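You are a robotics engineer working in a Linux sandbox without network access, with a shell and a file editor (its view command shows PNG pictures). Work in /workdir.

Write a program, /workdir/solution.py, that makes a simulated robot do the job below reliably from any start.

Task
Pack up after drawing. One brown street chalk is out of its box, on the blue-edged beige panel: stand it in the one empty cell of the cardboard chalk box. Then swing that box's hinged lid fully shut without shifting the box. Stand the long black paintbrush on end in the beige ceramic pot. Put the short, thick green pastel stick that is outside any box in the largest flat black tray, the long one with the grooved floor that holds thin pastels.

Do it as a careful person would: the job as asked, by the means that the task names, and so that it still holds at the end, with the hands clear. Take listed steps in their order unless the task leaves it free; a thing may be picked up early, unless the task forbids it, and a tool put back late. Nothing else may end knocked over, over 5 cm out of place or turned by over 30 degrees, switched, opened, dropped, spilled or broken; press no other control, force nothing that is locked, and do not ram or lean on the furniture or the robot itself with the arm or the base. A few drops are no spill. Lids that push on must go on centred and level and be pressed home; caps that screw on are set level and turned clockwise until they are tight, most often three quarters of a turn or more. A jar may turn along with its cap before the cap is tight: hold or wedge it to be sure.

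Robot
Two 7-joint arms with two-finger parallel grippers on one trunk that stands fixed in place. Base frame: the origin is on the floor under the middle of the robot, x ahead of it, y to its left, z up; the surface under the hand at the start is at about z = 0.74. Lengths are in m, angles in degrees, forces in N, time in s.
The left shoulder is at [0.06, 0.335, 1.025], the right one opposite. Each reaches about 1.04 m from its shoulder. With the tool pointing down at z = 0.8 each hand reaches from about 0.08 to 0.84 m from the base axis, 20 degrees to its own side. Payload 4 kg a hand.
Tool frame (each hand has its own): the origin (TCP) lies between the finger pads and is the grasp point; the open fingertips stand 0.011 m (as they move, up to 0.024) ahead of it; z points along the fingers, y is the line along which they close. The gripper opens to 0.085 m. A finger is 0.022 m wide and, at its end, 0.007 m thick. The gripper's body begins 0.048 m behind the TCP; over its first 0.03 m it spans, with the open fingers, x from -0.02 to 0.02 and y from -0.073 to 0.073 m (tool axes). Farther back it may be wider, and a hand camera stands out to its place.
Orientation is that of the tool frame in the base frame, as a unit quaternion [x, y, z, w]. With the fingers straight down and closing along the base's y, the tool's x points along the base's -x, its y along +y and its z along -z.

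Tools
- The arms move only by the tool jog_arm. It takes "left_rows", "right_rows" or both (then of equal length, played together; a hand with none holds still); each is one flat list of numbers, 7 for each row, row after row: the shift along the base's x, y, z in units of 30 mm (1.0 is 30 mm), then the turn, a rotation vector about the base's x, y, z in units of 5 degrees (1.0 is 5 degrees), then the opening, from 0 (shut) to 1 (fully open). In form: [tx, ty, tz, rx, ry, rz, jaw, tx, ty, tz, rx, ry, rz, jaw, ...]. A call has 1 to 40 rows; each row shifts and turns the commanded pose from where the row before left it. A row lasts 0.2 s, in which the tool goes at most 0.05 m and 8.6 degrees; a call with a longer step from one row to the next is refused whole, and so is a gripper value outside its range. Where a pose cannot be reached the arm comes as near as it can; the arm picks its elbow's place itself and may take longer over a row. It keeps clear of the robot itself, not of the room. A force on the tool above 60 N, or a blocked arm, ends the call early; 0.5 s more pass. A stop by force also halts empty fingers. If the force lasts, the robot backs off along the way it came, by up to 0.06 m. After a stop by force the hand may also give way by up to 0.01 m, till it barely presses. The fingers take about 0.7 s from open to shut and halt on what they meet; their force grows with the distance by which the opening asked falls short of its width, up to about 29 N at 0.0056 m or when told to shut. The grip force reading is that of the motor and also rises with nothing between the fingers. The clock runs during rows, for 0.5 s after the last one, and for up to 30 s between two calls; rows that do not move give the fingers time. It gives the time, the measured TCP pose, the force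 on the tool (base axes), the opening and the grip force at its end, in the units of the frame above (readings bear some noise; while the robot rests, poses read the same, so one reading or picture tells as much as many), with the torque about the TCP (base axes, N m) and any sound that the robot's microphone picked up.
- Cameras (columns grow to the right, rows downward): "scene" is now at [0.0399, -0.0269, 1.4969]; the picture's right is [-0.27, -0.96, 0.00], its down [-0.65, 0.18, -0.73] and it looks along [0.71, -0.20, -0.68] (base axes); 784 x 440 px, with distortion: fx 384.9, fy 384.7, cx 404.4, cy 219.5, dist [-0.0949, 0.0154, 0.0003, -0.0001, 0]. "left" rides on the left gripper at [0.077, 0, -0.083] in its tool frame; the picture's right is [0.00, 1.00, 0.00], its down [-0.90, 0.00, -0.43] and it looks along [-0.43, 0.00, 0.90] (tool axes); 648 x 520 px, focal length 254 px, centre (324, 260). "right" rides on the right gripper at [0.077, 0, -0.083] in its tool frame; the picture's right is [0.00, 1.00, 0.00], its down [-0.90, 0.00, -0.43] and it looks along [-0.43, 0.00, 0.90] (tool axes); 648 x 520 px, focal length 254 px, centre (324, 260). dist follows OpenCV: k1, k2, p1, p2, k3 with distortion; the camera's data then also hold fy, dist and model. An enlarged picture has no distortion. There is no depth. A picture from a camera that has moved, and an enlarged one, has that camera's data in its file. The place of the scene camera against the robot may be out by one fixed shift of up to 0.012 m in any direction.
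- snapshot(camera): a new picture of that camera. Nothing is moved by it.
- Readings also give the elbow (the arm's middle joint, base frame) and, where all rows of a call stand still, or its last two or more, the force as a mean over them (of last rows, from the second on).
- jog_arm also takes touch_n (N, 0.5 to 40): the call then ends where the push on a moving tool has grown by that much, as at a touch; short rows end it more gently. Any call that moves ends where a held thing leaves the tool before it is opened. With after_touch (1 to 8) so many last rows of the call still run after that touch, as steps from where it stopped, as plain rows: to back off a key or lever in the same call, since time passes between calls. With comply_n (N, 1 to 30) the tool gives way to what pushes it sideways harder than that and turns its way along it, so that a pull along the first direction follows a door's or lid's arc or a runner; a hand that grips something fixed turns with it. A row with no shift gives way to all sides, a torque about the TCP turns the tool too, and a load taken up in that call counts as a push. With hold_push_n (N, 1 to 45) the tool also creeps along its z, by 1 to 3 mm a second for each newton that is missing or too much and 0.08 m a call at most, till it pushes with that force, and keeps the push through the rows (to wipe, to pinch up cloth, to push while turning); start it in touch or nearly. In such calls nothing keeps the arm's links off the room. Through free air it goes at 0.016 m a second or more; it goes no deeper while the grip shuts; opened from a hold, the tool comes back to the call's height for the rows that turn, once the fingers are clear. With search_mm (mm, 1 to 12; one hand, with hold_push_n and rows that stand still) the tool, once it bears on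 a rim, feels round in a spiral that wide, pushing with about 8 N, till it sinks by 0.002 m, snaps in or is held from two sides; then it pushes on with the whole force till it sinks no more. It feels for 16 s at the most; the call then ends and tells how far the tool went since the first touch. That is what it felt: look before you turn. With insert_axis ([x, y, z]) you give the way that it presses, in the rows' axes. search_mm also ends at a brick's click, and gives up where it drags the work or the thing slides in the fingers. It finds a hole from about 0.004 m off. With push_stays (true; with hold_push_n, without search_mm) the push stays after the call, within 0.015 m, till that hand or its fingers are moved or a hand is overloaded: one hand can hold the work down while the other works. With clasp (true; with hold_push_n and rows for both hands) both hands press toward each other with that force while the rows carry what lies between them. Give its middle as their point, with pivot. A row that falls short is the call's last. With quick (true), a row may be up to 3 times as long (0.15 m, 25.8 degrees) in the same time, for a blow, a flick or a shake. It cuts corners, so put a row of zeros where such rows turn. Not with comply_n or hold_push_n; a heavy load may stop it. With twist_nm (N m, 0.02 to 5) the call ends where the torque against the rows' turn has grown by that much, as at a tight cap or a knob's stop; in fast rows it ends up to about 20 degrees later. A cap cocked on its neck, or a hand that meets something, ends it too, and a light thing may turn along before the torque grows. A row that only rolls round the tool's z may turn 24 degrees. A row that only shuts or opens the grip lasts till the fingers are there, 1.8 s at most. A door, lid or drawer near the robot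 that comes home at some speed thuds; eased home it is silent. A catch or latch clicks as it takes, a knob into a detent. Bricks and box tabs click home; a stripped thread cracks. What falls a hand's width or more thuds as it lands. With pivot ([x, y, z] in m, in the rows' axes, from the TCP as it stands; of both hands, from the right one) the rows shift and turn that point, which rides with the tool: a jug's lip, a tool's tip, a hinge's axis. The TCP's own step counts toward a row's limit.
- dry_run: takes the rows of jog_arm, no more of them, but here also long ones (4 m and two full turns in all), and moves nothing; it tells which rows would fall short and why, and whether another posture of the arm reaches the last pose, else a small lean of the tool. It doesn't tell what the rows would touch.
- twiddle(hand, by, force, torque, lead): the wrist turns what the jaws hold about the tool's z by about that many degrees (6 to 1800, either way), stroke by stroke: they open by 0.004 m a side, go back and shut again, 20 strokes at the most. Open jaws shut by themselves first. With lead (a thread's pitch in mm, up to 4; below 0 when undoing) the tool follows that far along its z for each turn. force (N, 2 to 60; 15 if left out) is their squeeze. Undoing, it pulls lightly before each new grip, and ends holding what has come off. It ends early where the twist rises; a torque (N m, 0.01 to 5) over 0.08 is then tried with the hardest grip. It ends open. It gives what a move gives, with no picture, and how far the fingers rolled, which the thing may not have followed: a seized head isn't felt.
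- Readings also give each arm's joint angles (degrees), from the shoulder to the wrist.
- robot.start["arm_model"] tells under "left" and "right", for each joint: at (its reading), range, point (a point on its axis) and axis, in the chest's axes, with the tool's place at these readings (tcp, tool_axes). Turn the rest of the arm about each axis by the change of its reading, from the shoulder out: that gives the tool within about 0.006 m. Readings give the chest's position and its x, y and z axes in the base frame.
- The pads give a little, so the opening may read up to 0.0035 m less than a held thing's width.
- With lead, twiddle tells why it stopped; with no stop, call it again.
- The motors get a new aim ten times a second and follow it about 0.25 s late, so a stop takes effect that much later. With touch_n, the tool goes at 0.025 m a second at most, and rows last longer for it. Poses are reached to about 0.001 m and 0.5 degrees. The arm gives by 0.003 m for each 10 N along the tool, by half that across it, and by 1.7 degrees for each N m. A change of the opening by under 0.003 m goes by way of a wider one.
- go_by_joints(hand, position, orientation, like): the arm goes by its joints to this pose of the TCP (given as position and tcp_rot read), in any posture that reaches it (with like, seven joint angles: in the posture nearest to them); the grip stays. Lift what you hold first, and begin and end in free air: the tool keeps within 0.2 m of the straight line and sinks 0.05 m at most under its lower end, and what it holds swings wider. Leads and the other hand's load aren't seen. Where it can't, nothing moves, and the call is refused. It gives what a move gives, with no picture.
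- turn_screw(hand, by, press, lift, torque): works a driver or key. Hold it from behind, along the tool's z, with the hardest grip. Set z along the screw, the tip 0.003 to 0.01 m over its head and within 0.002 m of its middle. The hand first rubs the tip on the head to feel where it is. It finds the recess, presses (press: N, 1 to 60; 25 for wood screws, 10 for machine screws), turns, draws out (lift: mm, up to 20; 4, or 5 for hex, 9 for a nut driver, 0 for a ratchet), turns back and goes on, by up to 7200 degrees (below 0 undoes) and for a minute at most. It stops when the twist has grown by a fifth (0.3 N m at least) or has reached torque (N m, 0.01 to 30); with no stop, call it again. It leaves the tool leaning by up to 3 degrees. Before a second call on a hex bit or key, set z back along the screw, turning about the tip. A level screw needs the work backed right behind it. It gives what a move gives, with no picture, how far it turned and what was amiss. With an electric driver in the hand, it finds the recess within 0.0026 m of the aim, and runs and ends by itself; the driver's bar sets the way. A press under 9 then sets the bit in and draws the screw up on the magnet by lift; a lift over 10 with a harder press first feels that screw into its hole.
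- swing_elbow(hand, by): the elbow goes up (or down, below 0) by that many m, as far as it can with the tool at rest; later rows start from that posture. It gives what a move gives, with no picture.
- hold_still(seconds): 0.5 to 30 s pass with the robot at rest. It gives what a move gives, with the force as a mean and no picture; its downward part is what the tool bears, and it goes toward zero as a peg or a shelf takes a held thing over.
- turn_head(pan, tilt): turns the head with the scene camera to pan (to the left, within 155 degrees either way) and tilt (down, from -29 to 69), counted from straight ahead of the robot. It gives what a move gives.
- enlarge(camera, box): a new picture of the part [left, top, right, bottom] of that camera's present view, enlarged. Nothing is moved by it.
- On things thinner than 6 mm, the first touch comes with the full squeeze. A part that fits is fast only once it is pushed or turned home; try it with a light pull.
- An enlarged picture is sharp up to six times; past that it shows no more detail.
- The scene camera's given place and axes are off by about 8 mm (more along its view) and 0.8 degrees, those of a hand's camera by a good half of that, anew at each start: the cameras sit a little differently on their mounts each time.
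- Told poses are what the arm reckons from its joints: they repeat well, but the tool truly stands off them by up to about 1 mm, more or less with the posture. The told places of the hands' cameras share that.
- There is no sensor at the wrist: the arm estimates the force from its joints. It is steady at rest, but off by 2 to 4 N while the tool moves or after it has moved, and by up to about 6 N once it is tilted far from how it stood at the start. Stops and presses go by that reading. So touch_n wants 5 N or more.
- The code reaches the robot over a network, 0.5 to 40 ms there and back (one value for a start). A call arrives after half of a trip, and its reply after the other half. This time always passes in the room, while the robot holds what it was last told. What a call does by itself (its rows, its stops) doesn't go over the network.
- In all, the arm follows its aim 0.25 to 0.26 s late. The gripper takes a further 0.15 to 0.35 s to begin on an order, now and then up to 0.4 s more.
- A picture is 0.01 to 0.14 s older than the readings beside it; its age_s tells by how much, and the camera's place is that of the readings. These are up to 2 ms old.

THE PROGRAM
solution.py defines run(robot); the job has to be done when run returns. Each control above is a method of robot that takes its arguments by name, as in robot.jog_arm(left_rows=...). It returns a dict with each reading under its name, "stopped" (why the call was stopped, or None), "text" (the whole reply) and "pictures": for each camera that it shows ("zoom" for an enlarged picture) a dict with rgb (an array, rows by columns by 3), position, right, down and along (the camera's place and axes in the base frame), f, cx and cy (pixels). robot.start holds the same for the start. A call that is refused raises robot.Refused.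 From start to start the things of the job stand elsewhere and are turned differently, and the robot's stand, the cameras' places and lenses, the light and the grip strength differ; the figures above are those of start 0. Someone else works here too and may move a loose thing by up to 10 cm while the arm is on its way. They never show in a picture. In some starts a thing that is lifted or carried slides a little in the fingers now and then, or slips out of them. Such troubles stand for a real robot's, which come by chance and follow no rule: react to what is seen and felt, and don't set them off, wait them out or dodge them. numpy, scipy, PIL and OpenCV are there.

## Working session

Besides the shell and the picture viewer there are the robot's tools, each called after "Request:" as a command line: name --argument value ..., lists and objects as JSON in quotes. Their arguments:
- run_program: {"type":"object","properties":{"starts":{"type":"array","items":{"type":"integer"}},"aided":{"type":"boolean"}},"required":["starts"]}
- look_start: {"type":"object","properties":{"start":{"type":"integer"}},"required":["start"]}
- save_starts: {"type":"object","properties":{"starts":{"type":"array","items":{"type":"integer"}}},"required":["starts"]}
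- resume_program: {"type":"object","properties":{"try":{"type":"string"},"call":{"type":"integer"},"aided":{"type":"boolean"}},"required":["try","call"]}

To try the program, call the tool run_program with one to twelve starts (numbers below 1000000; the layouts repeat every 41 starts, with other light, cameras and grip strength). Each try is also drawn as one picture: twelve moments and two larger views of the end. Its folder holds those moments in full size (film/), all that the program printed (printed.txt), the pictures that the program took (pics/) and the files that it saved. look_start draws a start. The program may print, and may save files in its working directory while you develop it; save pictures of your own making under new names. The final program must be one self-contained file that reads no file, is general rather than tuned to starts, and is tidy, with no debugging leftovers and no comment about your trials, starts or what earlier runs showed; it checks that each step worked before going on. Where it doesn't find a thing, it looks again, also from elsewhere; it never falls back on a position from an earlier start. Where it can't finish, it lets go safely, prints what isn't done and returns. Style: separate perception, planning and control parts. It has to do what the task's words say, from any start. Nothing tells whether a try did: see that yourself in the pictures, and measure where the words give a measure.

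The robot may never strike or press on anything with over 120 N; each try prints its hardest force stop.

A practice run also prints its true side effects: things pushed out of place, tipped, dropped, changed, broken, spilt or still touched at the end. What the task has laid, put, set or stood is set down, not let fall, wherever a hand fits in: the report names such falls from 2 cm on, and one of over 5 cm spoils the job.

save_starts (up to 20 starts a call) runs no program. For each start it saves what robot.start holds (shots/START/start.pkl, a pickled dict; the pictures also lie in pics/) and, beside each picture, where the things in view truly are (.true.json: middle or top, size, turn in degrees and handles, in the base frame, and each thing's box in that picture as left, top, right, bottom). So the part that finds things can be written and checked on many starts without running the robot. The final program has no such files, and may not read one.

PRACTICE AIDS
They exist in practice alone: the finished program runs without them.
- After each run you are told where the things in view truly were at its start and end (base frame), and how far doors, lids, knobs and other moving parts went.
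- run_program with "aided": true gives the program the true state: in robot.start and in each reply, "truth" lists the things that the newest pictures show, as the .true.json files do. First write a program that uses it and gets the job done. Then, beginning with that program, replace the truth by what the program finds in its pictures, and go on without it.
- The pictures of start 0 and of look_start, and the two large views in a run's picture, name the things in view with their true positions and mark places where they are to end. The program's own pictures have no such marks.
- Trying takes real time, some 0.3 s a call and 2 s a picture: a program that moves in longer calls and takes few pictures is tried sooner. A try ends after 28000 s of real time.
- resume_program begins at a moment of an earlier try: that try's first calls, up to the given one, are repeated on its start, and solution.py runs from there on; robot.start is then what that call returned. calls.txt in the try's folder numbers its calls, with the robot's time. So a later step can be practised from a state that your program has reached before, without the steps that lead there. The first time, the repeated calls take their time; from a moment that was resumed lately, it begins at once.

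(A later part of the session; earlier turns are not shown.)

Request:
run_program --starts '[224,225,226,227,228,229,230,231,232,233,234,235]' --aided true

```text
start 224: the program ran to its end; ended at 327 s after 167 calls; force stops 0; side effects: none; picture: runs/044_start224/film.png
truly, at the start (base frame, m): street chalk middle [0.969, 0.212, 0.761], turned -135.0 degrees; empty cell of the chalk box top [0.641, 0.178, 0.743], turned -135.0 degrees; chalk box lid middle [0.7, 0.078, 0.875], turned to 101.0 degrees (shut 0.0, open 112.0); bristle brush middle [0.508, -0.028, 0.746], turned 30.0 degrees; pencil pot middle [0.972, -0.184, 0.788], turned 46.0 degrees; soft half stick middle [0.503, 0.091, 0.747], turned 116.0 degrees; slotted pastel tray top [0.938, -0.541, 0.752], turned -135.0 degrees; street chalk middle [0.579, 0.116, 0.778], turned -149.0 degrees; street chalk middle [0.6, 0.137, 0.778], turned -149.0 degrees; street chalk middle [0.621, 0.157, 0.778], turned -149.0 degrees; street chalk middle [0.599, 0.096, 0.778], turned -149.0 degrees; street chalk middle [0.62, 0.117, 0.778], turned -149.0 degrees; street chalk middle [0.641, 0.137, 0.778], turned -149.0 degrees; street chalk middle [0.619, 0.076, 0.778], turned -149.0 degrees
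truly, at the end (base frame, m): street chalk middle [0.641, 0.179, 0.778], turned -98.0 degrees; chalk box lid middle [0.649, 0.129, 0.816], turned to -0.0 degrees (shut 0.0, open 112.0); bristle brush middle [1.0, -0.179, 0.854], turned 8.0 degrees; pencil pot middle [0.972, -0.184, 0.788], turned 46.0 degrees; soft half stick middle [0.822, -0.427, 0.759], turned 103.0 degrees; slotted pastel tray top [0.938, -0.541, 0.752], turned -135.0 degrees
truly, parts that move: chalk box lid turns from 0 (shut) to 112 (open) degrees: 101 at the start, -0 to 101.1 on the way, -0 at the end; fixative spray trigger turns from 0 (shut) to 20 (open) degrees: -0 at the start, -0 to -0 on the way, -0 at the end
robot time 326.5 calls 167 pictures 56

start 225: the program ran to its end; ended at 343 s after 171 calls; force stops 0; side effects: none; picture: runs/044_start225/film.png
truly, at the start (base frame, m): street chalk middle [1.004, 0.248, 0.761], turned -135.0 degrees; chalk box lid middle [0.735, 0.114, 0.875], turned to 101.0 degrees (shut 0.0, open 112.0); bristle brush middle [0.714, -0.064, 0.746], turned -132.0 degrees; pencil pot middle [0.947, -0.206, 0.788], turned 148.0 degrees; soft half stick middle [0.562, -0.047, 0.747], turned 21.0 degrees; electric pencil sharpener middle [0.636, -0.262, 0.801], turned -135.0 degrees; shavings tray middle [0.627, -0.252, 0.765], turned -135.0 degrees
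truly, at the end (base frame, m): street chalk middle [0.676, 0.215, 0.778], turned -82.0 degrees; chalk box lid middle [0.684, 0.164, 0.816], turned to -0.0 degrees (shut 0.0, open 112.0); bristle brush middle [0.975, -0.2, 0.854], turned 9.0 degrees; pencil pot middle [0.947, -0.206, 0.788], turned 148.0 degrees; soft half stick middle [0.859, -0.394, 0.759], turned 1.0 degrees; slotted pastel tray top [0.974, -0.505, 0.752], turned -135.0 degrees
truly, parts that move: chalk box lid turns from 0 (shut) to 112 (open) degrees: 101 at the start, -0 to 101.1 on the way, -0 at the end; fixative spray trigger turns from 0 (shut) to 20 (open) degrees: -0 at the start, -0 to -0 on the way, -0 at the end
robot time 342.4 calls 171 pictures 57

start 226: the program ran to its end; ended at 600 s after 331 calls; force stops 0; side effects: none; picture: runs/044_start226/film.png
truly, at the start (base frame, m): street chalk middle [0.969, 0.212, 0.761], turned -135.0 degrees; empty cell of the chalk box top [0.641, 0.178, 0.743], turned -135.0 degrees; chalk box lid middle [0.7, 0.078, 0.875], turned to 101.0 degrees (shut 0.0, open 112.0); bristle brush middle [0.491, -0.089, 0.746], turned 114.0 degrees; pencil pot middle [0.972, -0.206, 0.788], turned -8.0 degrees; soft half stick middle [0.503, 0.066, 0.747], turned -10.0 degrees; slotted pastel tray top [0.938, -0.541, 0.752], turned -135.0 degrees; street chalk middle [0.579, 0.116, 0.778], turned -149.0 degrees; street chalk middle [0.6, 0.136, 0.778], turned -149.0 degrees; street chalk middle [0.599, 0.096, 0.778], turned -149.0 degrees; street chalk middle [0.62, 0.116, 0.778], turned -149.0 degrees; street chalk middle [0.621, 0.157, 0.778], turned -149.0 degrees; street chalk middle [0.619, 0.076, 0.778],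 turned -149.0 degrees; street chalk middle [0.641, 0.137, 0.778], turned -149.0 degrees; street chalk middle [0.64, 0.097, 0.779], turned -149.0 degrees; street chalk middle [0.639, 0.056, 0.778], turned -149.0 degrees
truly, at the end (base frame, m): chalk box lid middle [0.649, 0.129, 0.816], turned to -0.0 degrees (shut 0.0, open 112.0); bristle brush middle [1.059, -0.154, 0.769], turned 138.0 degrees; pencil pot middle [0.972, -0.206, 0.788], turned -9.0 degrees; soft half stick middle [0.823, -0.428, 0.759], turned -14.0 degrees; slotted pastel tray top [0.938, -0.541, 0.752], turned -136.0 degrees
truly, parts that move: chalk box lid turns from 0 (shut) to 112 (open) degrees: 101 at the start, -0 to 101.1 on the way, -0 at the end; fixative spray trigger turns from 0 (shut) to 20 (open) degrees: -0 at the start, -0 to -0 on the way, -0 at the end
stand the brush in the pot: the brush is no longer where it was seen
stand the brush in the pot: stopped in row 25 (right hand): the held thing left the tool; the commanded pose is now the measured one
stand the brush in the pot: the brush isn't found
stand the brush in the pot: the brush isn't found
stand the brush in the pot: the brush isn't found
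Not done: stand the brush in the pot
robot time 598.9 calls 331 pictures 137

start 227: the program ran to its end; ended at 344 s after 168 calls; force stops 0; side effects: none; picture: runs/044_start227/film.png
truly, at the start (base frame, m): street chalk middle [0.969, 0.212, 0.761], turned -135.0 degrees; empty cell of the chalk box top [0.641, 0.178, 0.743], turned -135.0 degrees; chalk box lid middle [0.7, 0.078, 0.875], turned to 101.0 degrees (shut 0.0, open 112.0); bristle brush middle [0.679, -0.099, 0.746], turned -132.0 degrees; pencil pot middle [0.974, -0.247, 0.788], turned -80.0 degrees; soft half stick middle [0.479, 0.07, 0.747], turned -179.0 degrees; slotted pastel tray top [0.938, -0.541, 0.752], turned -135.0 degrees; street chalk middle [0.579, 0.116, 0.778], turned -149.0 degrees; street chalk middle [0.6, 0.137, 0.778], turned -149.0 degrees; street chalk middle [0.599, 0.096, 0.778], turned -149.0 degrees; street chalk middle [0.621, 0.157, 0.778], turned -149.0 degrees; street chalk middle [0.62, 0.117, 0.778], turned -149.0 degrees; street chalk middle [0.619, 0.076, 0.778], turned -149.0 degrees; street chalk middle [0.641, 0.137, 0.778], turned -149.0 degrees; street chalk middle [0.64, 0.097, 0.779], turned -149.0 degrees; street chalk middle [0.661, 0.158, 0.778], turned -149.0 degrees
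truly, at the end (base frame, m): street chalk middle [0.642, 0.18, 0.778], turned -84.0 degrees; chalk box lid middle [0.649, 0.129, 0.816], turned to -0.0 degrees (shut 0.0, open 112.0); bristle brush middle [1.003, -0.244, 0.854], turned 11.0 degrees; pencil pot middle [0.974, -0.247, 0.788], turned -80.0 degrees; soft half stick middle [0.822, -0.426, 0.759], turned -179.0 degrees; slotted pastel tray top [0.938, -0.541, 0.752], turned -135.0 degrees
truly, parts that move: chalk box lid turns from 0 (shut) to 112 (open) degrees: 101 at the start, -0 to 101.1 on the way, -0 at the end; fixative spray trigger turns from 0 (shut) to 20 (open) degrees: -0 at the start, -0 to -0 on the way, -0 at the end
robot time 343.2 calls 168 pictures 56

start 228: the program ran to its end; ended at 319 s after 162 calls; force stops 0; side effects: none; picture: runs/044_start228/film.png
truly, at the start (base frame, m): street chalk middle [0.969, 0.142, 0.761], turned -135.0 degrees; empty cell of the chalk box top [0.641, 0.107, 0.743], turned -135.0 degrees; chalk box lid middle [0.7, 0.008, 0.875], turned to 101.0 degrees (shut 0.0, open 112.0); bristle brush middle [0.679, -0.17, 0.746], turned -132.0 degrees; pencil pot middle [0.972, -0.331, 0.788], turned -64.0 degrees; soft half stick middle [0.416, -0.124, 0.747], turned 98.0 degrees; electric pencil sharpener middle [0.601, -0.368, 0.801], turned -135.0 degrees
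truly, at the end (base frame, m): street chalk middle [0.641, 0.109, 0.778], turned -80.0 degrees; empty cell of the chalk box top [0.641, 0.107, 0.743], turned -135.0 degrees; chalk box lid middle [0.649, 0.058, 0.816], turned to -0.0 degrees (shut 0.0, open 112.0); bristle brush middle [1.0, -0.332, 0.854], turned -5.0 degrees; pencil pot middle [0.972, -0.331, 0.788], turned -64.0 degrees; soft half stick middle [0.824, -0.501, 0.759], turned 16.0 degrees; slotted pastel tray top [0.938, -0.611, 0.752], turned -135.0 degrees
truly, parts that move: chalk box lid turns from 0 (shut) to 112 (open) degrees: 101 at the start, -0 to 101.1 on the way, -0 at the end; fixative spray trigger turns from 0 (shut) to 20 (open) degrees: -0 at the start, -0 to -0 on the way, -0 at the end
robot time 317.8 calls 162 pictures 55

start 229: the program ran to its end; ended at 362 s after 182 calls; force stops 0; side effects: none; picture: runs/044_start229/film.png
truly, at the start (base frame, m): street chalk middle [0.969, 0.212, 0.761], turned -135.0 degrees; empty cell of the chalk box top [0.641, 0.178, 0.743], turned -135.0 degrees; chalk box lid middle [0.7, 0.078, 0.875], turned to 101.0 degrees (shut 0.0, open 112.0); bristle brush middle [0.543, -0.097, 0.746], turned 136.0 degrees; pencil pot middle [0.964, -0.131, 0.788], turned -40.0 degrees; soft half stick middle [0.508, 0.117, 0.747], turned 28.0 degrees; slotted pastel tray top [0.938, -0.541, 0.752], turned -135.0 degrees; street chalk middle [0.6, 0.137, 0.778], turned -149.0 degrees; street chalk middle [0.579, 0.116, 0.778], turned -149.0 degrees; street chalk middle [0.621, 0.157, 0.778], turned -149.0 degrees; street chalk middle [0.662, 0.199, 0.778], turned -149.0 degrees; street chalk middle [0.62,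 0.117, 0.778], turned -149.0 degrees; street chalk middle [0.599, 0.096, 0.778], turned -149.0 degrees; street chalk middle [0.641, 0.137, 0.778], turned -149.0 degrees; street chalk middle [0.661, 0.158, 0.778], turned -149.0 degrees; street chalk middle [0.682, 0.179, 0.778], turned -149.0 degrees
truly, at the end (base frame, m): street chalk middle [0.64, 0.177, 0.778], turned -85.0 degrees; chalk box lid middle [0.649, 0.129, 0.816], turned to -0.0 degrees (shut 0.0, open 112.0); bristle brush middle [0.992, -0.124, 0.853], turned 16.0 degrees; pencil pot middle [0.964, -0.131, 0.788], turned -40.0 degrees; soft half stick middle [0.822, -0.427, 0.759], turned 30.0 degrees; slotted pastel tray top [0.938, -0.541, 0.752], turned -135.0 degrees
truly, parts that move: chalk box lid turns from 0 (shut) to 112 (open) degrees: 101 at the start, -0 to 101 on the way, -0 at the end; fixative spray trigger turns from 0 (shut) to 20 (open) degrees: -0 at the start, -0 to -0 on the way, -0 at the end
stand the brush in the pot: the brush is no longer where it was seen
robot time 360.6 calls 182 pictures 64

start 230: the program ran to its end; ended at 337 s after 172 calls; force stops 0; side effects: none; picture: runs/044_start230/film.png
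truly, at the start (base frame, m): street chalk middle [0.969, 0.212, 0.761], turned -135.0 degrees; empty cell of the chalk box top [0.641, 0.178, 0.743], turned -135.0 degrees; chalk box lid middle [0.7, 0.078, 0.875], turned to 101.0 degrees (shut 0.0, open 112.0); bristle brush middle [0.679, -0.099, 0.746], turned -132.0 degrees; pencil pot middle [0.949, -0.184, 0.788], turned 41.0 degrees; soft half stick middle [0.59, -0.005, 0.747], turned -99.0 degrees; slotted pastel tray top [0.938, -0.541, 0.752], turned -135.0 degrees; electric pencil sharpener middle [0.601, -0.297, 0.801], turned -135.0 degrees; shavings tray middle [0.592, -0.288, 0.765], turned -135.0 degrees; street chalk middle [0.639, 0.056, 0.778], turned -149.0 degrees; street chalk middle [0.619, 0.076, 0.778], turned -149.0 degrees; street chalk middle [0.599, 0.096, 0.778], turned -149.0 degrees; sanding paddle middle [0.659, -0.037, 0.743], turned -132.0 degrees; street chalk middle [0.579, 0.116, 0.778], turned -149.0 degrees; soft half stick middle [0.686, -0.233, 0.747], turned -135.0 degrees
truly, at the end (base frame, m): street chalk middle [0.642, 0.178, 0.778], turned -80.0 degrees; chalk box lid middle [0.649, 0.129, 0.816], turned to -0.0 degrees (shut 0.0, open 112.0); bristle brush middle [0.977, -0.178, 0.853], turned 13.0 degrees; pencil pot middle [0.949, -0.184, 0.788], turned 41.0 degrees; soft half stick middle [0.821, -0.426, 0.759], turned -135.0 degrees; slotted pastel tray top [0.938, -0.541, 0.752], turned -135.0 degrees
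truly, parts that move: chalk box lid turns from 0 (shut) to 112 (open) degrees: 101 at the start, -0 to 101 on the way, -0 at the end; fixative spray trigger turns from 0 (shut) to 20 (open) degrees: -0 at the start, -0 to -0 on the way, -0 at the end
robot time 336.0 calls 172 pictures 58

start 231: the program ran to its end; ended at 337 s after 168 calls; force stops 0; side effects: none; picture: runs/044_start231/film.png
truly, at the start (base frame, m): street chalk middle [0.969, 0.141, 0.761], turned -135.0 degrees; empty cell of the chalk box top [0.641, 0.107, 0.743], turned -135.0 degrees; chalk box lid middle [0.7, 0.008, 0.875], turned to 101.0 degrees (shut 0.0, open 112.0); bristle brush middle [0.679, -0.17, 0.746], turned -132.0 degrees; pencil pot middle [0.972, -0.368, 0.788], turned 18.0 degrees; soft half stick middle [0.436, -0.13, 0.747], turned 80.0 degrees; slotted pastel tray top [0.938, -0.612, 0.752], turned -135.0 degrees; street chalk middle [0.579, 0.045, 0.778], turned -149.0 degrees; street chalk middle [0.6, 0.066, 0.778], turned -149.0 degrees; street chalk middle [0.599, 0.025, 0.778], turned -149.0 degrees; street chalk middle [0.621, 0.086, 0.778], turned -149.0 degrees; street chalk middle [0.62, 0.046, 0.778], turned -149.0 degrees; street chalk middle [0.641, 0.067, 0.778], turned -149.0 degrees; street chalk middle [0.619, 0.005, 0.778], turned -149.0 degrees; street chalk middle [0.64, 0.026, 0.779], turned -149.0 degrees; street chalk middle [0.661, 0.087, 0.778], turned -149.0 degrees
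truly, at the end (base frame, m): street chalk middle [0.641, 0.107, 0.778], turned -97.0 degrees; empty cell of the chalk box top [0.641, 0.107, 0.743], turned -135.0 degrees; chalk box lid middle [0.649, 0.058, 0.816], turned to -0.0 degrees (shut 0.0, open 112.0); bristle brush middle [1.0, -0.37, 0.854], turned -6.0 degrees; pencil pot middle [0.972, -0.368, 0.788], turned 18.0 degrees; soft half stick middle [0.82, -0.499, 0.759], turned 15.0 degrees; slotted pastel tray top [0.938, -0.612, 0.752], turned -136.0 degrees
truly, parts that move: chalk box lid turns from 0 (shut) to 112 (open) degrees: 101 at the start, -0 to 101.1 on the way, -0 at the end; fixative spray trigger turns from 0 (shut) to 20 (open) degrees: -0 at the start, -0 to -0 on the way, -0 at the end
robot time 335.9 calls 168 pictures 58

start 232: the program ran to its end; ended at 378 s after 187 calls; force stops 0; side effects: none; picture: runs/044_start232/film.png
truly, at the start (base frame, m): street chalk middle [0.969, 0.212, 0.761], turned -135.0 degrees; empty cell of the chalk box top [0.641, 0.178, 0.743], turned -135.0 degrees; chalk box lid middle [0.7, 0.078, 0.875], turned to 101.0 degrees (shut 0.0, open 112.0); bristle brush middle [0.679, -0.099, 0.746], turned -132.0 degrees; pencil pot middle [0.973, -0.175, 0.788], turned -62.0 degrees; soft half stick middle [0.559, 0.033, 0.747], turned -3.0 degrees; electric pencil sharpener middle [0.601, -0.297, 0.801], turned -135.0 degrees; shavings tray middle [0.592, -0.288, 0.765], turned -135.0 degrees; street chalk middle [0.579, 0.116, 0.778], turned -149.0 degrees
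truly, at the end (base frame, m): street chalk middle [0.642, 0.179, 0.778], turned -90.0 degrees; chalk box lid middle [0.649, 0.129, 0.816], turned to -0.0 degrees (shut 0.0, open 112.0); bristle brush middle [1.002, -0.169, 0.853], turned 5.0 degrees; pencil pot middle [0.973, -0.175, 0.788], turned -62.0 degrees; soft half stick middle [0.823, -0.426, 0.759], turned 1.0 degrees; slotted pastel tray top [0.938, -0.541, 0.752], turned -135.0 degrees
truly, parts that move: chalk box lid turns from 0 (shut) to 112 (open) degrees: 101 at the start, -0 to 101.1 on the way, -0 at the end; fixative spray trigger turns from 0 (shut) to 20 (open) degrees: -0 at the start, -0 to -0 on the way, -0 at the end
robot time 376.6 calls 187 pictures 61

start 233: the program ran to its end; ended at 332 s after 164 calls; force stops 0; side effects: none; picture: runs/044_start233/film.png
truly, at the start (base frame, m): street chalk middle [1.004, 0.177, 0.761], turned -135.0 degrees; empty cell of the chalk box top [0.677, 0.143, 0.743], turned -135.0 degrees; chalk box lid middle [0.735, 0.043, 0.875], turned to 101.0 degrees (shut 0.0, open 112.0); bristle brush middle [0.689, -0.153, 0.746], turned -136.0 degrees; pencil pot middle [0.952, -0.266, 0.788], turned -105.0 degrees; soft half stick middle [0.612, -0.138, 0.747], turned 134.0 degrees; street chalk middle [0.614, 0.08, 0.778], turned -149.0 degrees; street chalk middle [0.635, 0.101, 0.778], turned -149.0 degrees; street chalk middle [0.656, 0.122, 0.778], turned -149.0 degrees; street chalk middle [0.634, 0.06, 0.778], turned -149.0 degrees; street chalk middle [0.655, 0.081, 0.778], turned -149.0 degrees; street chalk middle [0.676, 0.102, 0.778], turned -149.0 degrees; street chalk middle [0.654, 0.041, 0.778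], turned -149.0 degrees; street chalk middle [0.698, 0.163, 0.778], turned -149.0 degrees; street chalk middle [0.675, 0.061, 0.779], turned -149.0 degrees; street chalk middle [0.697, 0.123, 0.778], turned -149.0 degrees
truly, at the end (base frame, m): street chalk middle [0.676, 0.143, 0.778], turned -83.0 degrees; empty cell of the chalk box top [0.677, 0.143, 0.743], turned -135.0 degrees; chalk box lid middle [0.684, 0.094, 0.816], turned to -0.0 degrees (shut 0.0, open 112.0); bristle brush middle [0.98, -0.263, 0.854], turned 6.0 degrees; pencil pot middle [0.952, -0.266, 0.788], turned -105.0 degrees; soft half stick middle [0.855, -0.46, 0.759], turned 165.0 degrees; slotted pastel tray top [0.974, -0.576, 0.752], turned -135.0 degrees
truly, parts that move: chalk box lid turns from 0 (shut) to 112 (open) degrees: 101 at the start, -0 to 101.1 on the way, -0 at the end; fixative spray trigger turns from 0 (shut) to 20 (open) degrees: -0 at the start, -0 to -0 on the way, -0 at the end
robot time 331.4 calls 164 pictures 56

start 234: the program ran to its end; ended at 338 s after 168 calls; force stops 0; side effects: none; picture: runs/044_start234/film.png
truly, at the start (base frame, m): street chalk middle [0.969, 0.212, 0.761], turned -135.0 degrees; empty cell of the chalk box top [0.641, 0.178, 0.743], turned -135.0 degrees; chalk box lid middle [0.7, 0.078, 0.875], turned to 101.0 degrees (shut 0.0, open 112.0); bristle brush middle [0.679, -0.099, 0.746], turned -132.0 degrees; pencil pot middle [0.962, -0.237, 0.788], turned 138.0 degrees; soft half stick middle [0.527, 0.076, 0.747], turned 96.0 degrees; slotted pastel tray top [0.938, -0.541, 0.752], turned -135.0 degrees; street chalk middle [0.579, 0.116, 0.778], turned -149.0 degrees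; street chalk middle [0.6, 0.137, 0.778], turned -149.0 degrees; street chalk middle [0.599, 0.096, 0.778], turned -149.0 degrees; street chalk middle [0.621, 0.157, 0.778], turned -149.0 degrees; street chalk middle [0.62, 0.117, 0.778], turned -149.0 degrees; electric pencil sharpener middle [0.601, -0.297, 0.801], turned -135.0 degrees; street chalk middle [0.641, 0.137, 0.778], turned -149.0 degrees; street chalk middle [0.619, 0.076, 0.778], turned -149.0 degrees; street chalk middle [0.64, 0.097, 0.779], turned -149.0 degrees
truly, at the end (base frame, m): street chalk middle [0.64, 0.178, 0.778], turned -84.0 degrees; chalk box lid middle [0.649, 0.129, 0.816], turned to -0.0 degrees (shut 0.0, open 112.0); bristle brush middle [0.99, -0.235, 0.854], turned 6.0 degrees; pencil pot middle [0.962, -0.237, 0.788], turned 138.0 degrees; soft half stick middle [0.824, -0.428, 0.759], turned 46.0 degrees; slotted pastel tray top [0.938, -0.541, 0.752], turned -135.0 degrees
truly, parts that move: chalk box lid turns from 0 (shut) to 112 (open) degrees: 101 at the start, -0 to 101.1 on the way, -0 at the end; fixative spray trigger turns from 0 (shut) to 20 (open) degrees: -0 at the start, -0 to -0 on the way, -0 at the end
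robot time 337.3 calls 168 pictures 56

start 235: the program ran to its end; ended at 469 s after 218 calls; force stops 0; side effects: none; picture: runs/044_start235/film.png
truly, at the start (base frame, m): street chalk middle [0.969, 0.212, 0.761], turned -135.0 degrees; empty cell of the chalk box top [0.641, 0.178, 0.743], turned -135.0 degrees; chalk box lid middle [0.7, 0.078, 0.875], turned to 101.0 degrees (shut 0.0, open 112.0); bristle brush middle [0.679, -0.099, 0.746], turned -132.0 degrees; pencil pot middle [0.937, -0.259, 0.788], turned 155.0 degrees; soft half stick middle [0.489, 0.088, 0.747], turned 8.0 degrees; slotted pastel tray top [0.938, -0.541, 0.752], turned -135.0 degrees; street chalk middle [0.579, 0.116, 0.778], turned -149.0 degrees; street chalk middle [0.6, 0.137, 0.778], turned -149.0 degrees; street chalk middle [0.599, 0.096, 0.778], turned -149.0 degrees; street chalk middle [0.621, 0.157, 0.778], turned -149.0 degrees; street chalk middle [0.62, 0.117, 0.778], turned -149.0 degrees; electric pencil sharpener middle [0.601, -0.297, 0.801], turned -135.0 degrees; street chalk middle [0.641, 0.137, 0.778], turned -149.0 degrees; street chalk middle [0.619, 0.076, 0.778], turned -149.0 degrees; street chalk middle [0.64, 0.097, 0.779], turned -149.0 degrees
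truly, at the end (base frame, m): street chalk middle [0.64, 0.178, 0.778], turned -84.0 degrees; chalk box lid middle [0.649, 0.129, 0.816], turned to -0.0 degrees (shut 0.0, open 112.0); bristle brush middle [0.967, -0.257, 0.853], turned 10.0 degrees; pencil pot middle [0.937, -0.259, 0.788], turned 155.0 degrees; soft half stick middle [0.821, -0.426, 0.759], turned 1.0 degrees; slotted pastel tray top [0.938, -0.541, 0.752], turned -135.0 degrees
truly, parts that move: chalk box lid turns from 0 (shut) to 112 (open) degrees: 101 at the start, -0 to 101.1 on the way, -0 at the end; fixative spray trigger turns from 0 (shut) to 20 (open) degrees: -0 at the start, -0 to -0 on the way, -0 at the end
stand the brush in the pot: the brush is no longer where it was seen
robot time 468.1 calls 218 pictures 74
```

```bash
cd /workdir/dev; ls -la src; wc -l src/*.py; cat v.sh; cd /workdir/runs; ../dev/v.sh 044_start226 | tail -120
```

```text
total 148
drwxr-xr-x 2 agent agent  4096 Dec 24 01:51 .
drwxr-xr-x 7 agent agent  4096 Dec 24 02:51 ..
-rw-r--r-- 1 agent agent  1811 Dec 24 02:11 00_head.py
-rw-r--r-- 1 agent agent  7350 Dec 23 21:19 10_geometry.py
-rw-r--r-- 1 agent agent  4684 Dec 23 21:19 20_views.py
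-rw-r--r-- 1 agent agent  9631 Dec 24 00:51 21_outlines.py
-rw-r--r-- 1 agent agent  6296 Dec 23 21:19 22_box.py
-rw-r--r-- 1 agent agent  8353 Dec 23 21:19 23_rods.py
-rw-r--r-- 1 agent agent  5770 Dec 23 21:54 24_desk.py
-rw-r--r-- 1 agent agent  2378 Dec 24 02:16 25_scene.py
-rw-r--r-- 1 agent agent 14489 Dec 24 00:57 30_planning.py
-rw-r--r-- 1 agent agent 16202 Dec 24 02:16 35_grasps.py
-rw-r--r-- 1 agent agent 12345 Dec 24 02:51 40_control.py
-rw-r--r-- 1 agent agent  8792 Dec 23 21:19 45_eyes.py
-rw-r--r-- 1 agent agent 12898 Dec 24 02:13 50_task.py
    48 src/00_head.py
   210 src/10_geometry.py
   114 src/20_views.py
   181 src/21_outlines.py
   117 src/22_box.py
   160 src/23_rods.py
   127 src/24_desk.py
    46 src/25_scene.py
   274 src/30_planning.py
   326 src/35_grasps.py
   283 src/40_control.py
   182 src/45_eyes.py
   278 src/50_task.py
  2346 total
#!/bin/bash
grep -v "measure_lying\|TRUE \(hard\|square\|blunt\|pencil t\|fixa\|large\|shav\|elec\|chalk\|slot\|sanded\)\|pot_near\|seek_pot\|survey\|black_in\|brush_is_in\|measure_pot\|calibrate\|STOP.*as much as" $1/log.txt | sed 's/  */ /g; s/ j\[.*//' | cut -c1-140
[44 c18 p11] fit_box -> (V, Box([0.6619 0.127 ] h-44.47 lid100.0 None), 0.173) 
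[44 c18 p11] fit_box -> (V, Box([0.6502 0.1262] h-44.24 lid100.0 None), 0.936) 
[44 c19 p12] fit_box -> (V, Box([0.6565 0.1315] h-44.64 lid100.0 None), 0.957) 
[44 c19 p12] empty_cells -> ((1, 0)) 
[44 c19 p12] inspect_box -> None 
[44 c19 p12] plan_transfer -> None 
[44 c19 p12] plan_transfer -> Grasp(270,28,True,0.000)
[66 c24 p13] fit_chalk -> (Rod([0.9684 0.2094 0.7608] h45.0 t0.0), 0.979) 
[66 c24 p13] look_at_rod -> Rod([0.9684 0.2094 0.7615] h45.0 t0.0) 
[70 c27 p13] TRUE eraser [0.873, -0.046, 0.746] -65.0 0 
[70 c27 p14] fit_chalk -> (Rod([0.9691 0.2103 0.7608] h45.1 t0.0), 1.000) 
[70 c27 p14] look_at_rod -> Rod([0.9691 0.2103 0.7615] h45.1 t0.0) 
[73 c28 p14] guarded False miss [0.6 0.4 3.4] at [0.9685 0.2119 0.7714] w 0.0853
[74 c30 p15] straddle -> True 
[77 c32 p15] pick_up -> None 
[83 c34 p15] guarded False miss [-0.1 1.1 1.2] at [0.8487 0.3323 0.7682] w 0.0707
[85 c35 p15] guarded True miss [ 0.4 1.1 11.8] at [0.8492 0.3323 0.7628] w 0.0707
[85 c35 p15] lower -> None 
[88 c37 p15] set_down -> Rod([0.8499 0.3301 0.7489] h44.6 t0.0) 
[89 c39 p15] TRUE street chalk [0.849, 0.332, 0.752] -135.0 0 tool[-44.5 -0.9 24.3] dip28.0 w0.0835
[89 c39 p16] fit_chalk -> (Rod([0.849 0.3307 0.7528] h44.9 t0.0), 0.936) 
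[89 c39 p16] look_at_rod -> Rod([0.849 0.3307 0.7525] h44.9 t0.0) 
[89 c39 p16] plan_transfer -> Grasp(0,35.0,True,-0.027)
[107 c45 p17] fit_chalk -> (Rod([0.8501 0.3307 0.7518] h44.6 t0.0), 0.830) 
[107 c45 p17] look_at_rod -> Rod([0.8501 0.3307 0.7525] h44.6 t0.0) 
[110 c48 p18] fit_chalk -> (Rod([0.8493 0.332 0.7505] h45.2 t0.0), 0.904) 
[110 c48 p18] look_at_rod -> Rod([0.8493 0.332 0.7525] h45.2 t0.0) 
[112 c49 p18] guarded False miss [-0.2 -0.6 0.1] at [0.8237 0.3059 0.7644] w 0.0515
[113 c51 p19] straddle -> True 
[117 c53 p19] pick_up -> None 
[124 c56 p19] TRUE street chalk [0.643, 0.176, 0.892] 134.0 93 tool[ 9.6 0.6 36.1] dip55.1 w0.0248
[124 c56 p20] fit_box -> (V, Box([0.6504 0.1262] h-44.41 lid100.0 (1, 0)), 0.948) 
[124 c57 p21] fit_box -> (V, Box([0.6462 0.127 ] h-44.27 lid100.0 (1, 0)), 0.985) 
[124 c57 p21] fit_chalk -> (Rod([0.6424 0.175 0.8938] h-31.4 t85.9), 0.580) 
[124 c57 p21] chalk_at_box -> Rod([ 0.0083 -0.0005 0.0348] h1.7 t59.1) 
[126 c58 p21] guarded False miss [-0.6 -0.4 -0.1] at [0.6331 0.1846 0.8944] w 0.0248
[127 c60 p21] TRUE street chalk [0.641, 0.177, 0.858] 3.0 89 tool[ 9.5 0.7 36.9] dip58.8 w0.0248
[127 c60 p22] fit_box -> (V, Box([0.6504 0.1265] h-44.35 lid100.0 (1, 0)), 0.959) 
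[127 c61 p23] fit_box -> (V, Box([0.6492 0.1263] h-44.38 lid100.0 (1, 0)), 0.987) 
[127 c61 p23] fit_chalk -> (Rod([0.6402 0.1762 0.8603] h-47.1 t89.6), 0.622) 
[127 c61 p23] chalk_at_box -> Rod([ 0.0084 -0.0005 0.035 ] h2.2 t59.3) 
[132 c64 p23] guarded False miss [-0.5 -0.2 0.2] at [0.6344 0.1846 0.8768] w 0.0248
[138 c68 p23] guarded False miss [0.1 0.3 0.7] at [0.6342 0.1862 0.8643] w 0.0248
[142 c69 p23] guarded True miss [-0.3 -0.1 13.6] at [0.6339 0.1861 0.8363] w 0.0248
[142 c69 p23] insert_chalk -> True 
[146 c71 p23] stand_chalk -> None cpu18
[156 c74 p23] TRUE street chalk [0.641, 0.178, 0.778] -72.0 90 
[156 c75 p25] fit_box -> (V, Box([0.6505 0.1266] h-44.36 lid100.0 (1, 0)), 0.921) 
[156 c75 p25] measure_lid -> (101.000, 0.404) 
[156 c75 p25] empty_cells -> () 
[156 c75 p25] box_is_full -> True 
[173 c79 p25] guarded False miss [ 0.1 -0.1 1.2] at [0.7238 0.0468 0.9295] w 0.0
[181 c80 p25] guarded False miss [-0.4 -0.9 -0.9] at [0.6119 0.1549 0.8627] w 0.0
[188 c81 p25] guarded True miss [ 0.8 -0.3 7.6] at [0.6112 0.1573 0.8434] w 0.0
[188 c81 p25] shut_lid -> None 
[200 c85 p25] TRUE street chalk [0.641, 0.178, 0.778] -74.0 90 
[200 c86 p27] measure_lid -> (0.000, 0.583) 
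[200 c86 p27] empty_cells -> ((0, 0), (0, 1), (0, 2), (0, 3), (1, 0), (1, 1)) 
[200 c86 p27] lid_is_shut -> True 
[200 c90 p31] seek_rod -> Rod([ 0.4955 -0.0931 0.746 ] h113.8 t0.0) cpu5
[214 c94 p31] TRUE sanding paddle [0.659, -0.037, 0.743] -132.0 0 
[214 c94 p31] TRUE water bowl [0.799, -0.156, 0.771] -135.0 0 
[214 c94 p32] fit_camera_to_fingers -> (V, 0.895) 
[224 c100 p34] plan_transfer -> Grasp(180,70,False,0.025)
[239 c106 p35] look_at_rod -> Rod([ 0.491 -0.0873 0.746 ] h114.4 t0.0) 
[242 c109 p35] TRUE bristle brush [0.581, -0.088, 0.746] 94.0 0 
[242 c109 p36] look_at_rod FAILED the brush is no longer where it was seen
[242 c109 p36] stand_brush FAILED the brush is no longer where it was seen
[252 c117 p42] seek_rod -> Rod([ 0.5801 -0.0931 0.746 ] h93.8 t0.0) cpu4
[266 c123 p44] plan_transfer -> Grasp(180,76,False,0.025)
[279 c129 p45] look_at_rod -> Rod([ 0.5824 -0.0873 0.746 ] h95.0 t0.0) 
[282 c132 p46] look_at_rod -> Rod([ 0.5825 -0.0897 0.746 ] h95.0 t0.0) 
[287 c133 p46] guarded False miss [ 0.4 -0.1 1.3] at [ 0.5802 -0.0599 0.7673] w 0.0385
[288 c135 p47] straddle -> True 
[292 c137 p47] pick_up -> None 
[298 c138 p47] STOP stopped in row 25 (right hand): the held thing left the tool; the commanded pose is now the measured one
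[298 c138 p47] SOUND ['heard: thud']
[298 c138 p47] stand_brush FAILED stopped in row 25 (right hand): the held thing left the tool; the commanded pose is now the measured one
[305 c142 p47] TRUE bristle brush [1.059, -0.154, 0.769] 138.0 164 
[305 c142 p47] TRUE pencil pot [0.972, -0.206, 0.788] -9.0 0 
[305 c149 p55] seek_rod -> None cpu7
[322 c154 p55] TRUE sanding paddle [0.649, -0.037, 0.743] -131.0 0 
[333 c162 p60] seek_rod -> None cpu7
[346 c170 p63] seek_rod -> None cpu6
[368 c182 p67] seek_rod -> None cpu7
[387 c194 p72] seek_rod -> None cpu8
[387 c194 p72] stand_brush FAILED the brush isn't found
[391 c203 p80] seek_rod -> None cpu7
[416 c215 p85] seek_rod -> None cpu7
[430 c223 p88] seek_rod -> None cpu6
[450 c234 p92] seek_rod -> None cpu7
[469 c246 p97] seek_rod -> None cpu9
[469 c246 p97] stand_brush FAILED the brush isn't found
[474 c255 p105] seek_rod -> None cpu7
[500 c267 p110] seek_rod -> None cpu8
[513 c275 p113] seek_rod -> None cpu6
[533 c286 p117] seek_rod -> None cpu7
[551 c298 p122] seek_rod -> None cpu9
[551 c298 p122] stand_brush FAILED the brush isn't found
[556 c303 p126] seek_rod -> Rod([0.5003 0.0602 0.747 ] h170.0 t0.0) 
[556 c305 p128] find_tray_spot -> TraySpot(middle=array([ 0.85 , -0.588, 0.752]), room=np.float64(0.021587033144922902), groove_heading=np.f
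[556 c306 p129] find_tray_spot -> TraySpot(middle=array([ 0.833, -0.445, 0.752]), room=np.float64(0.03), groove_heading=np.float64(136.10958
[556 c307 p130] find_tray_spot -> TraySpot(middle=array([ 0.826, -0.431, 0.752]), room=np.float64(0.034713109915419565), groove_heading=np.f
[556 c308 p131] find_tray_spot -> TraySpot(middle=array([ 0.564, -0.369, 0.752]), room=np.float64(0.005830951894845301), groove_heading=np.f
[556 c309 p132] find_tray_spot -> TraySpot(middle=array([ 0.825, -0.429, 0.752]), room=np.float64(0.034655446902326914), groove_heading=np.f
[556 c309 p132] seek_tray_spot -> TraySpot(middle=array([ 0.825, -0.429, 0.752]), room=np.float64(0.034655446902326914), groove_heading=np.f
[556 c309 p132] plan_transfer -> Grasp(180,70,True,0.000)
[571 c314 p133] look_at_rod -> Rod([0.5057 0.0651 0.747 ] h170.0 t0.0) 
[573 c317 p134] look_at_rod -> Rod([0.5048 0.0657 0.747 ] h170.0 t0.0) 
[576 c318 p134] guarded False miss [-0.6 -0.1 -1. ] at [0.4982 0.0667 0.7653] w 0.0405
[577 c320 p135] straddle -> True 
[580 c322 p135] pick_up -> None 
[588 c324 p135] guarded False miss [ 0.3 -0. -0.6] at [ 0.8194 -0.4276 0.7857] w 0.014
[590 c325 p135] guarded True miss [0.7 0.2 9.4] at [ 0.8198 -0.4274 0.7797] w 0.014
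[590 c325 p135] lower -> None 
[593 c327 p135] set_down -> Rod([ 0.8248 -0.4289 0.7581] h166.2 t0.1) 
[593 c327 p135] put_stick -> None cpu6
[599 c330 p135] TRUE soft half stick [0.823, -0.428, 0.759] -14.0 0 
[599 c331 p137] stick_is_in_tray -> True 
[599 c331 p137] END {'pot': array([ 0.98 , -0.208, 0.835]), 'bowl': array([ 0.796, -0.158, 0.8 ]), 'sharpener': array([ 0.603 , -0.3018, 0.8
```

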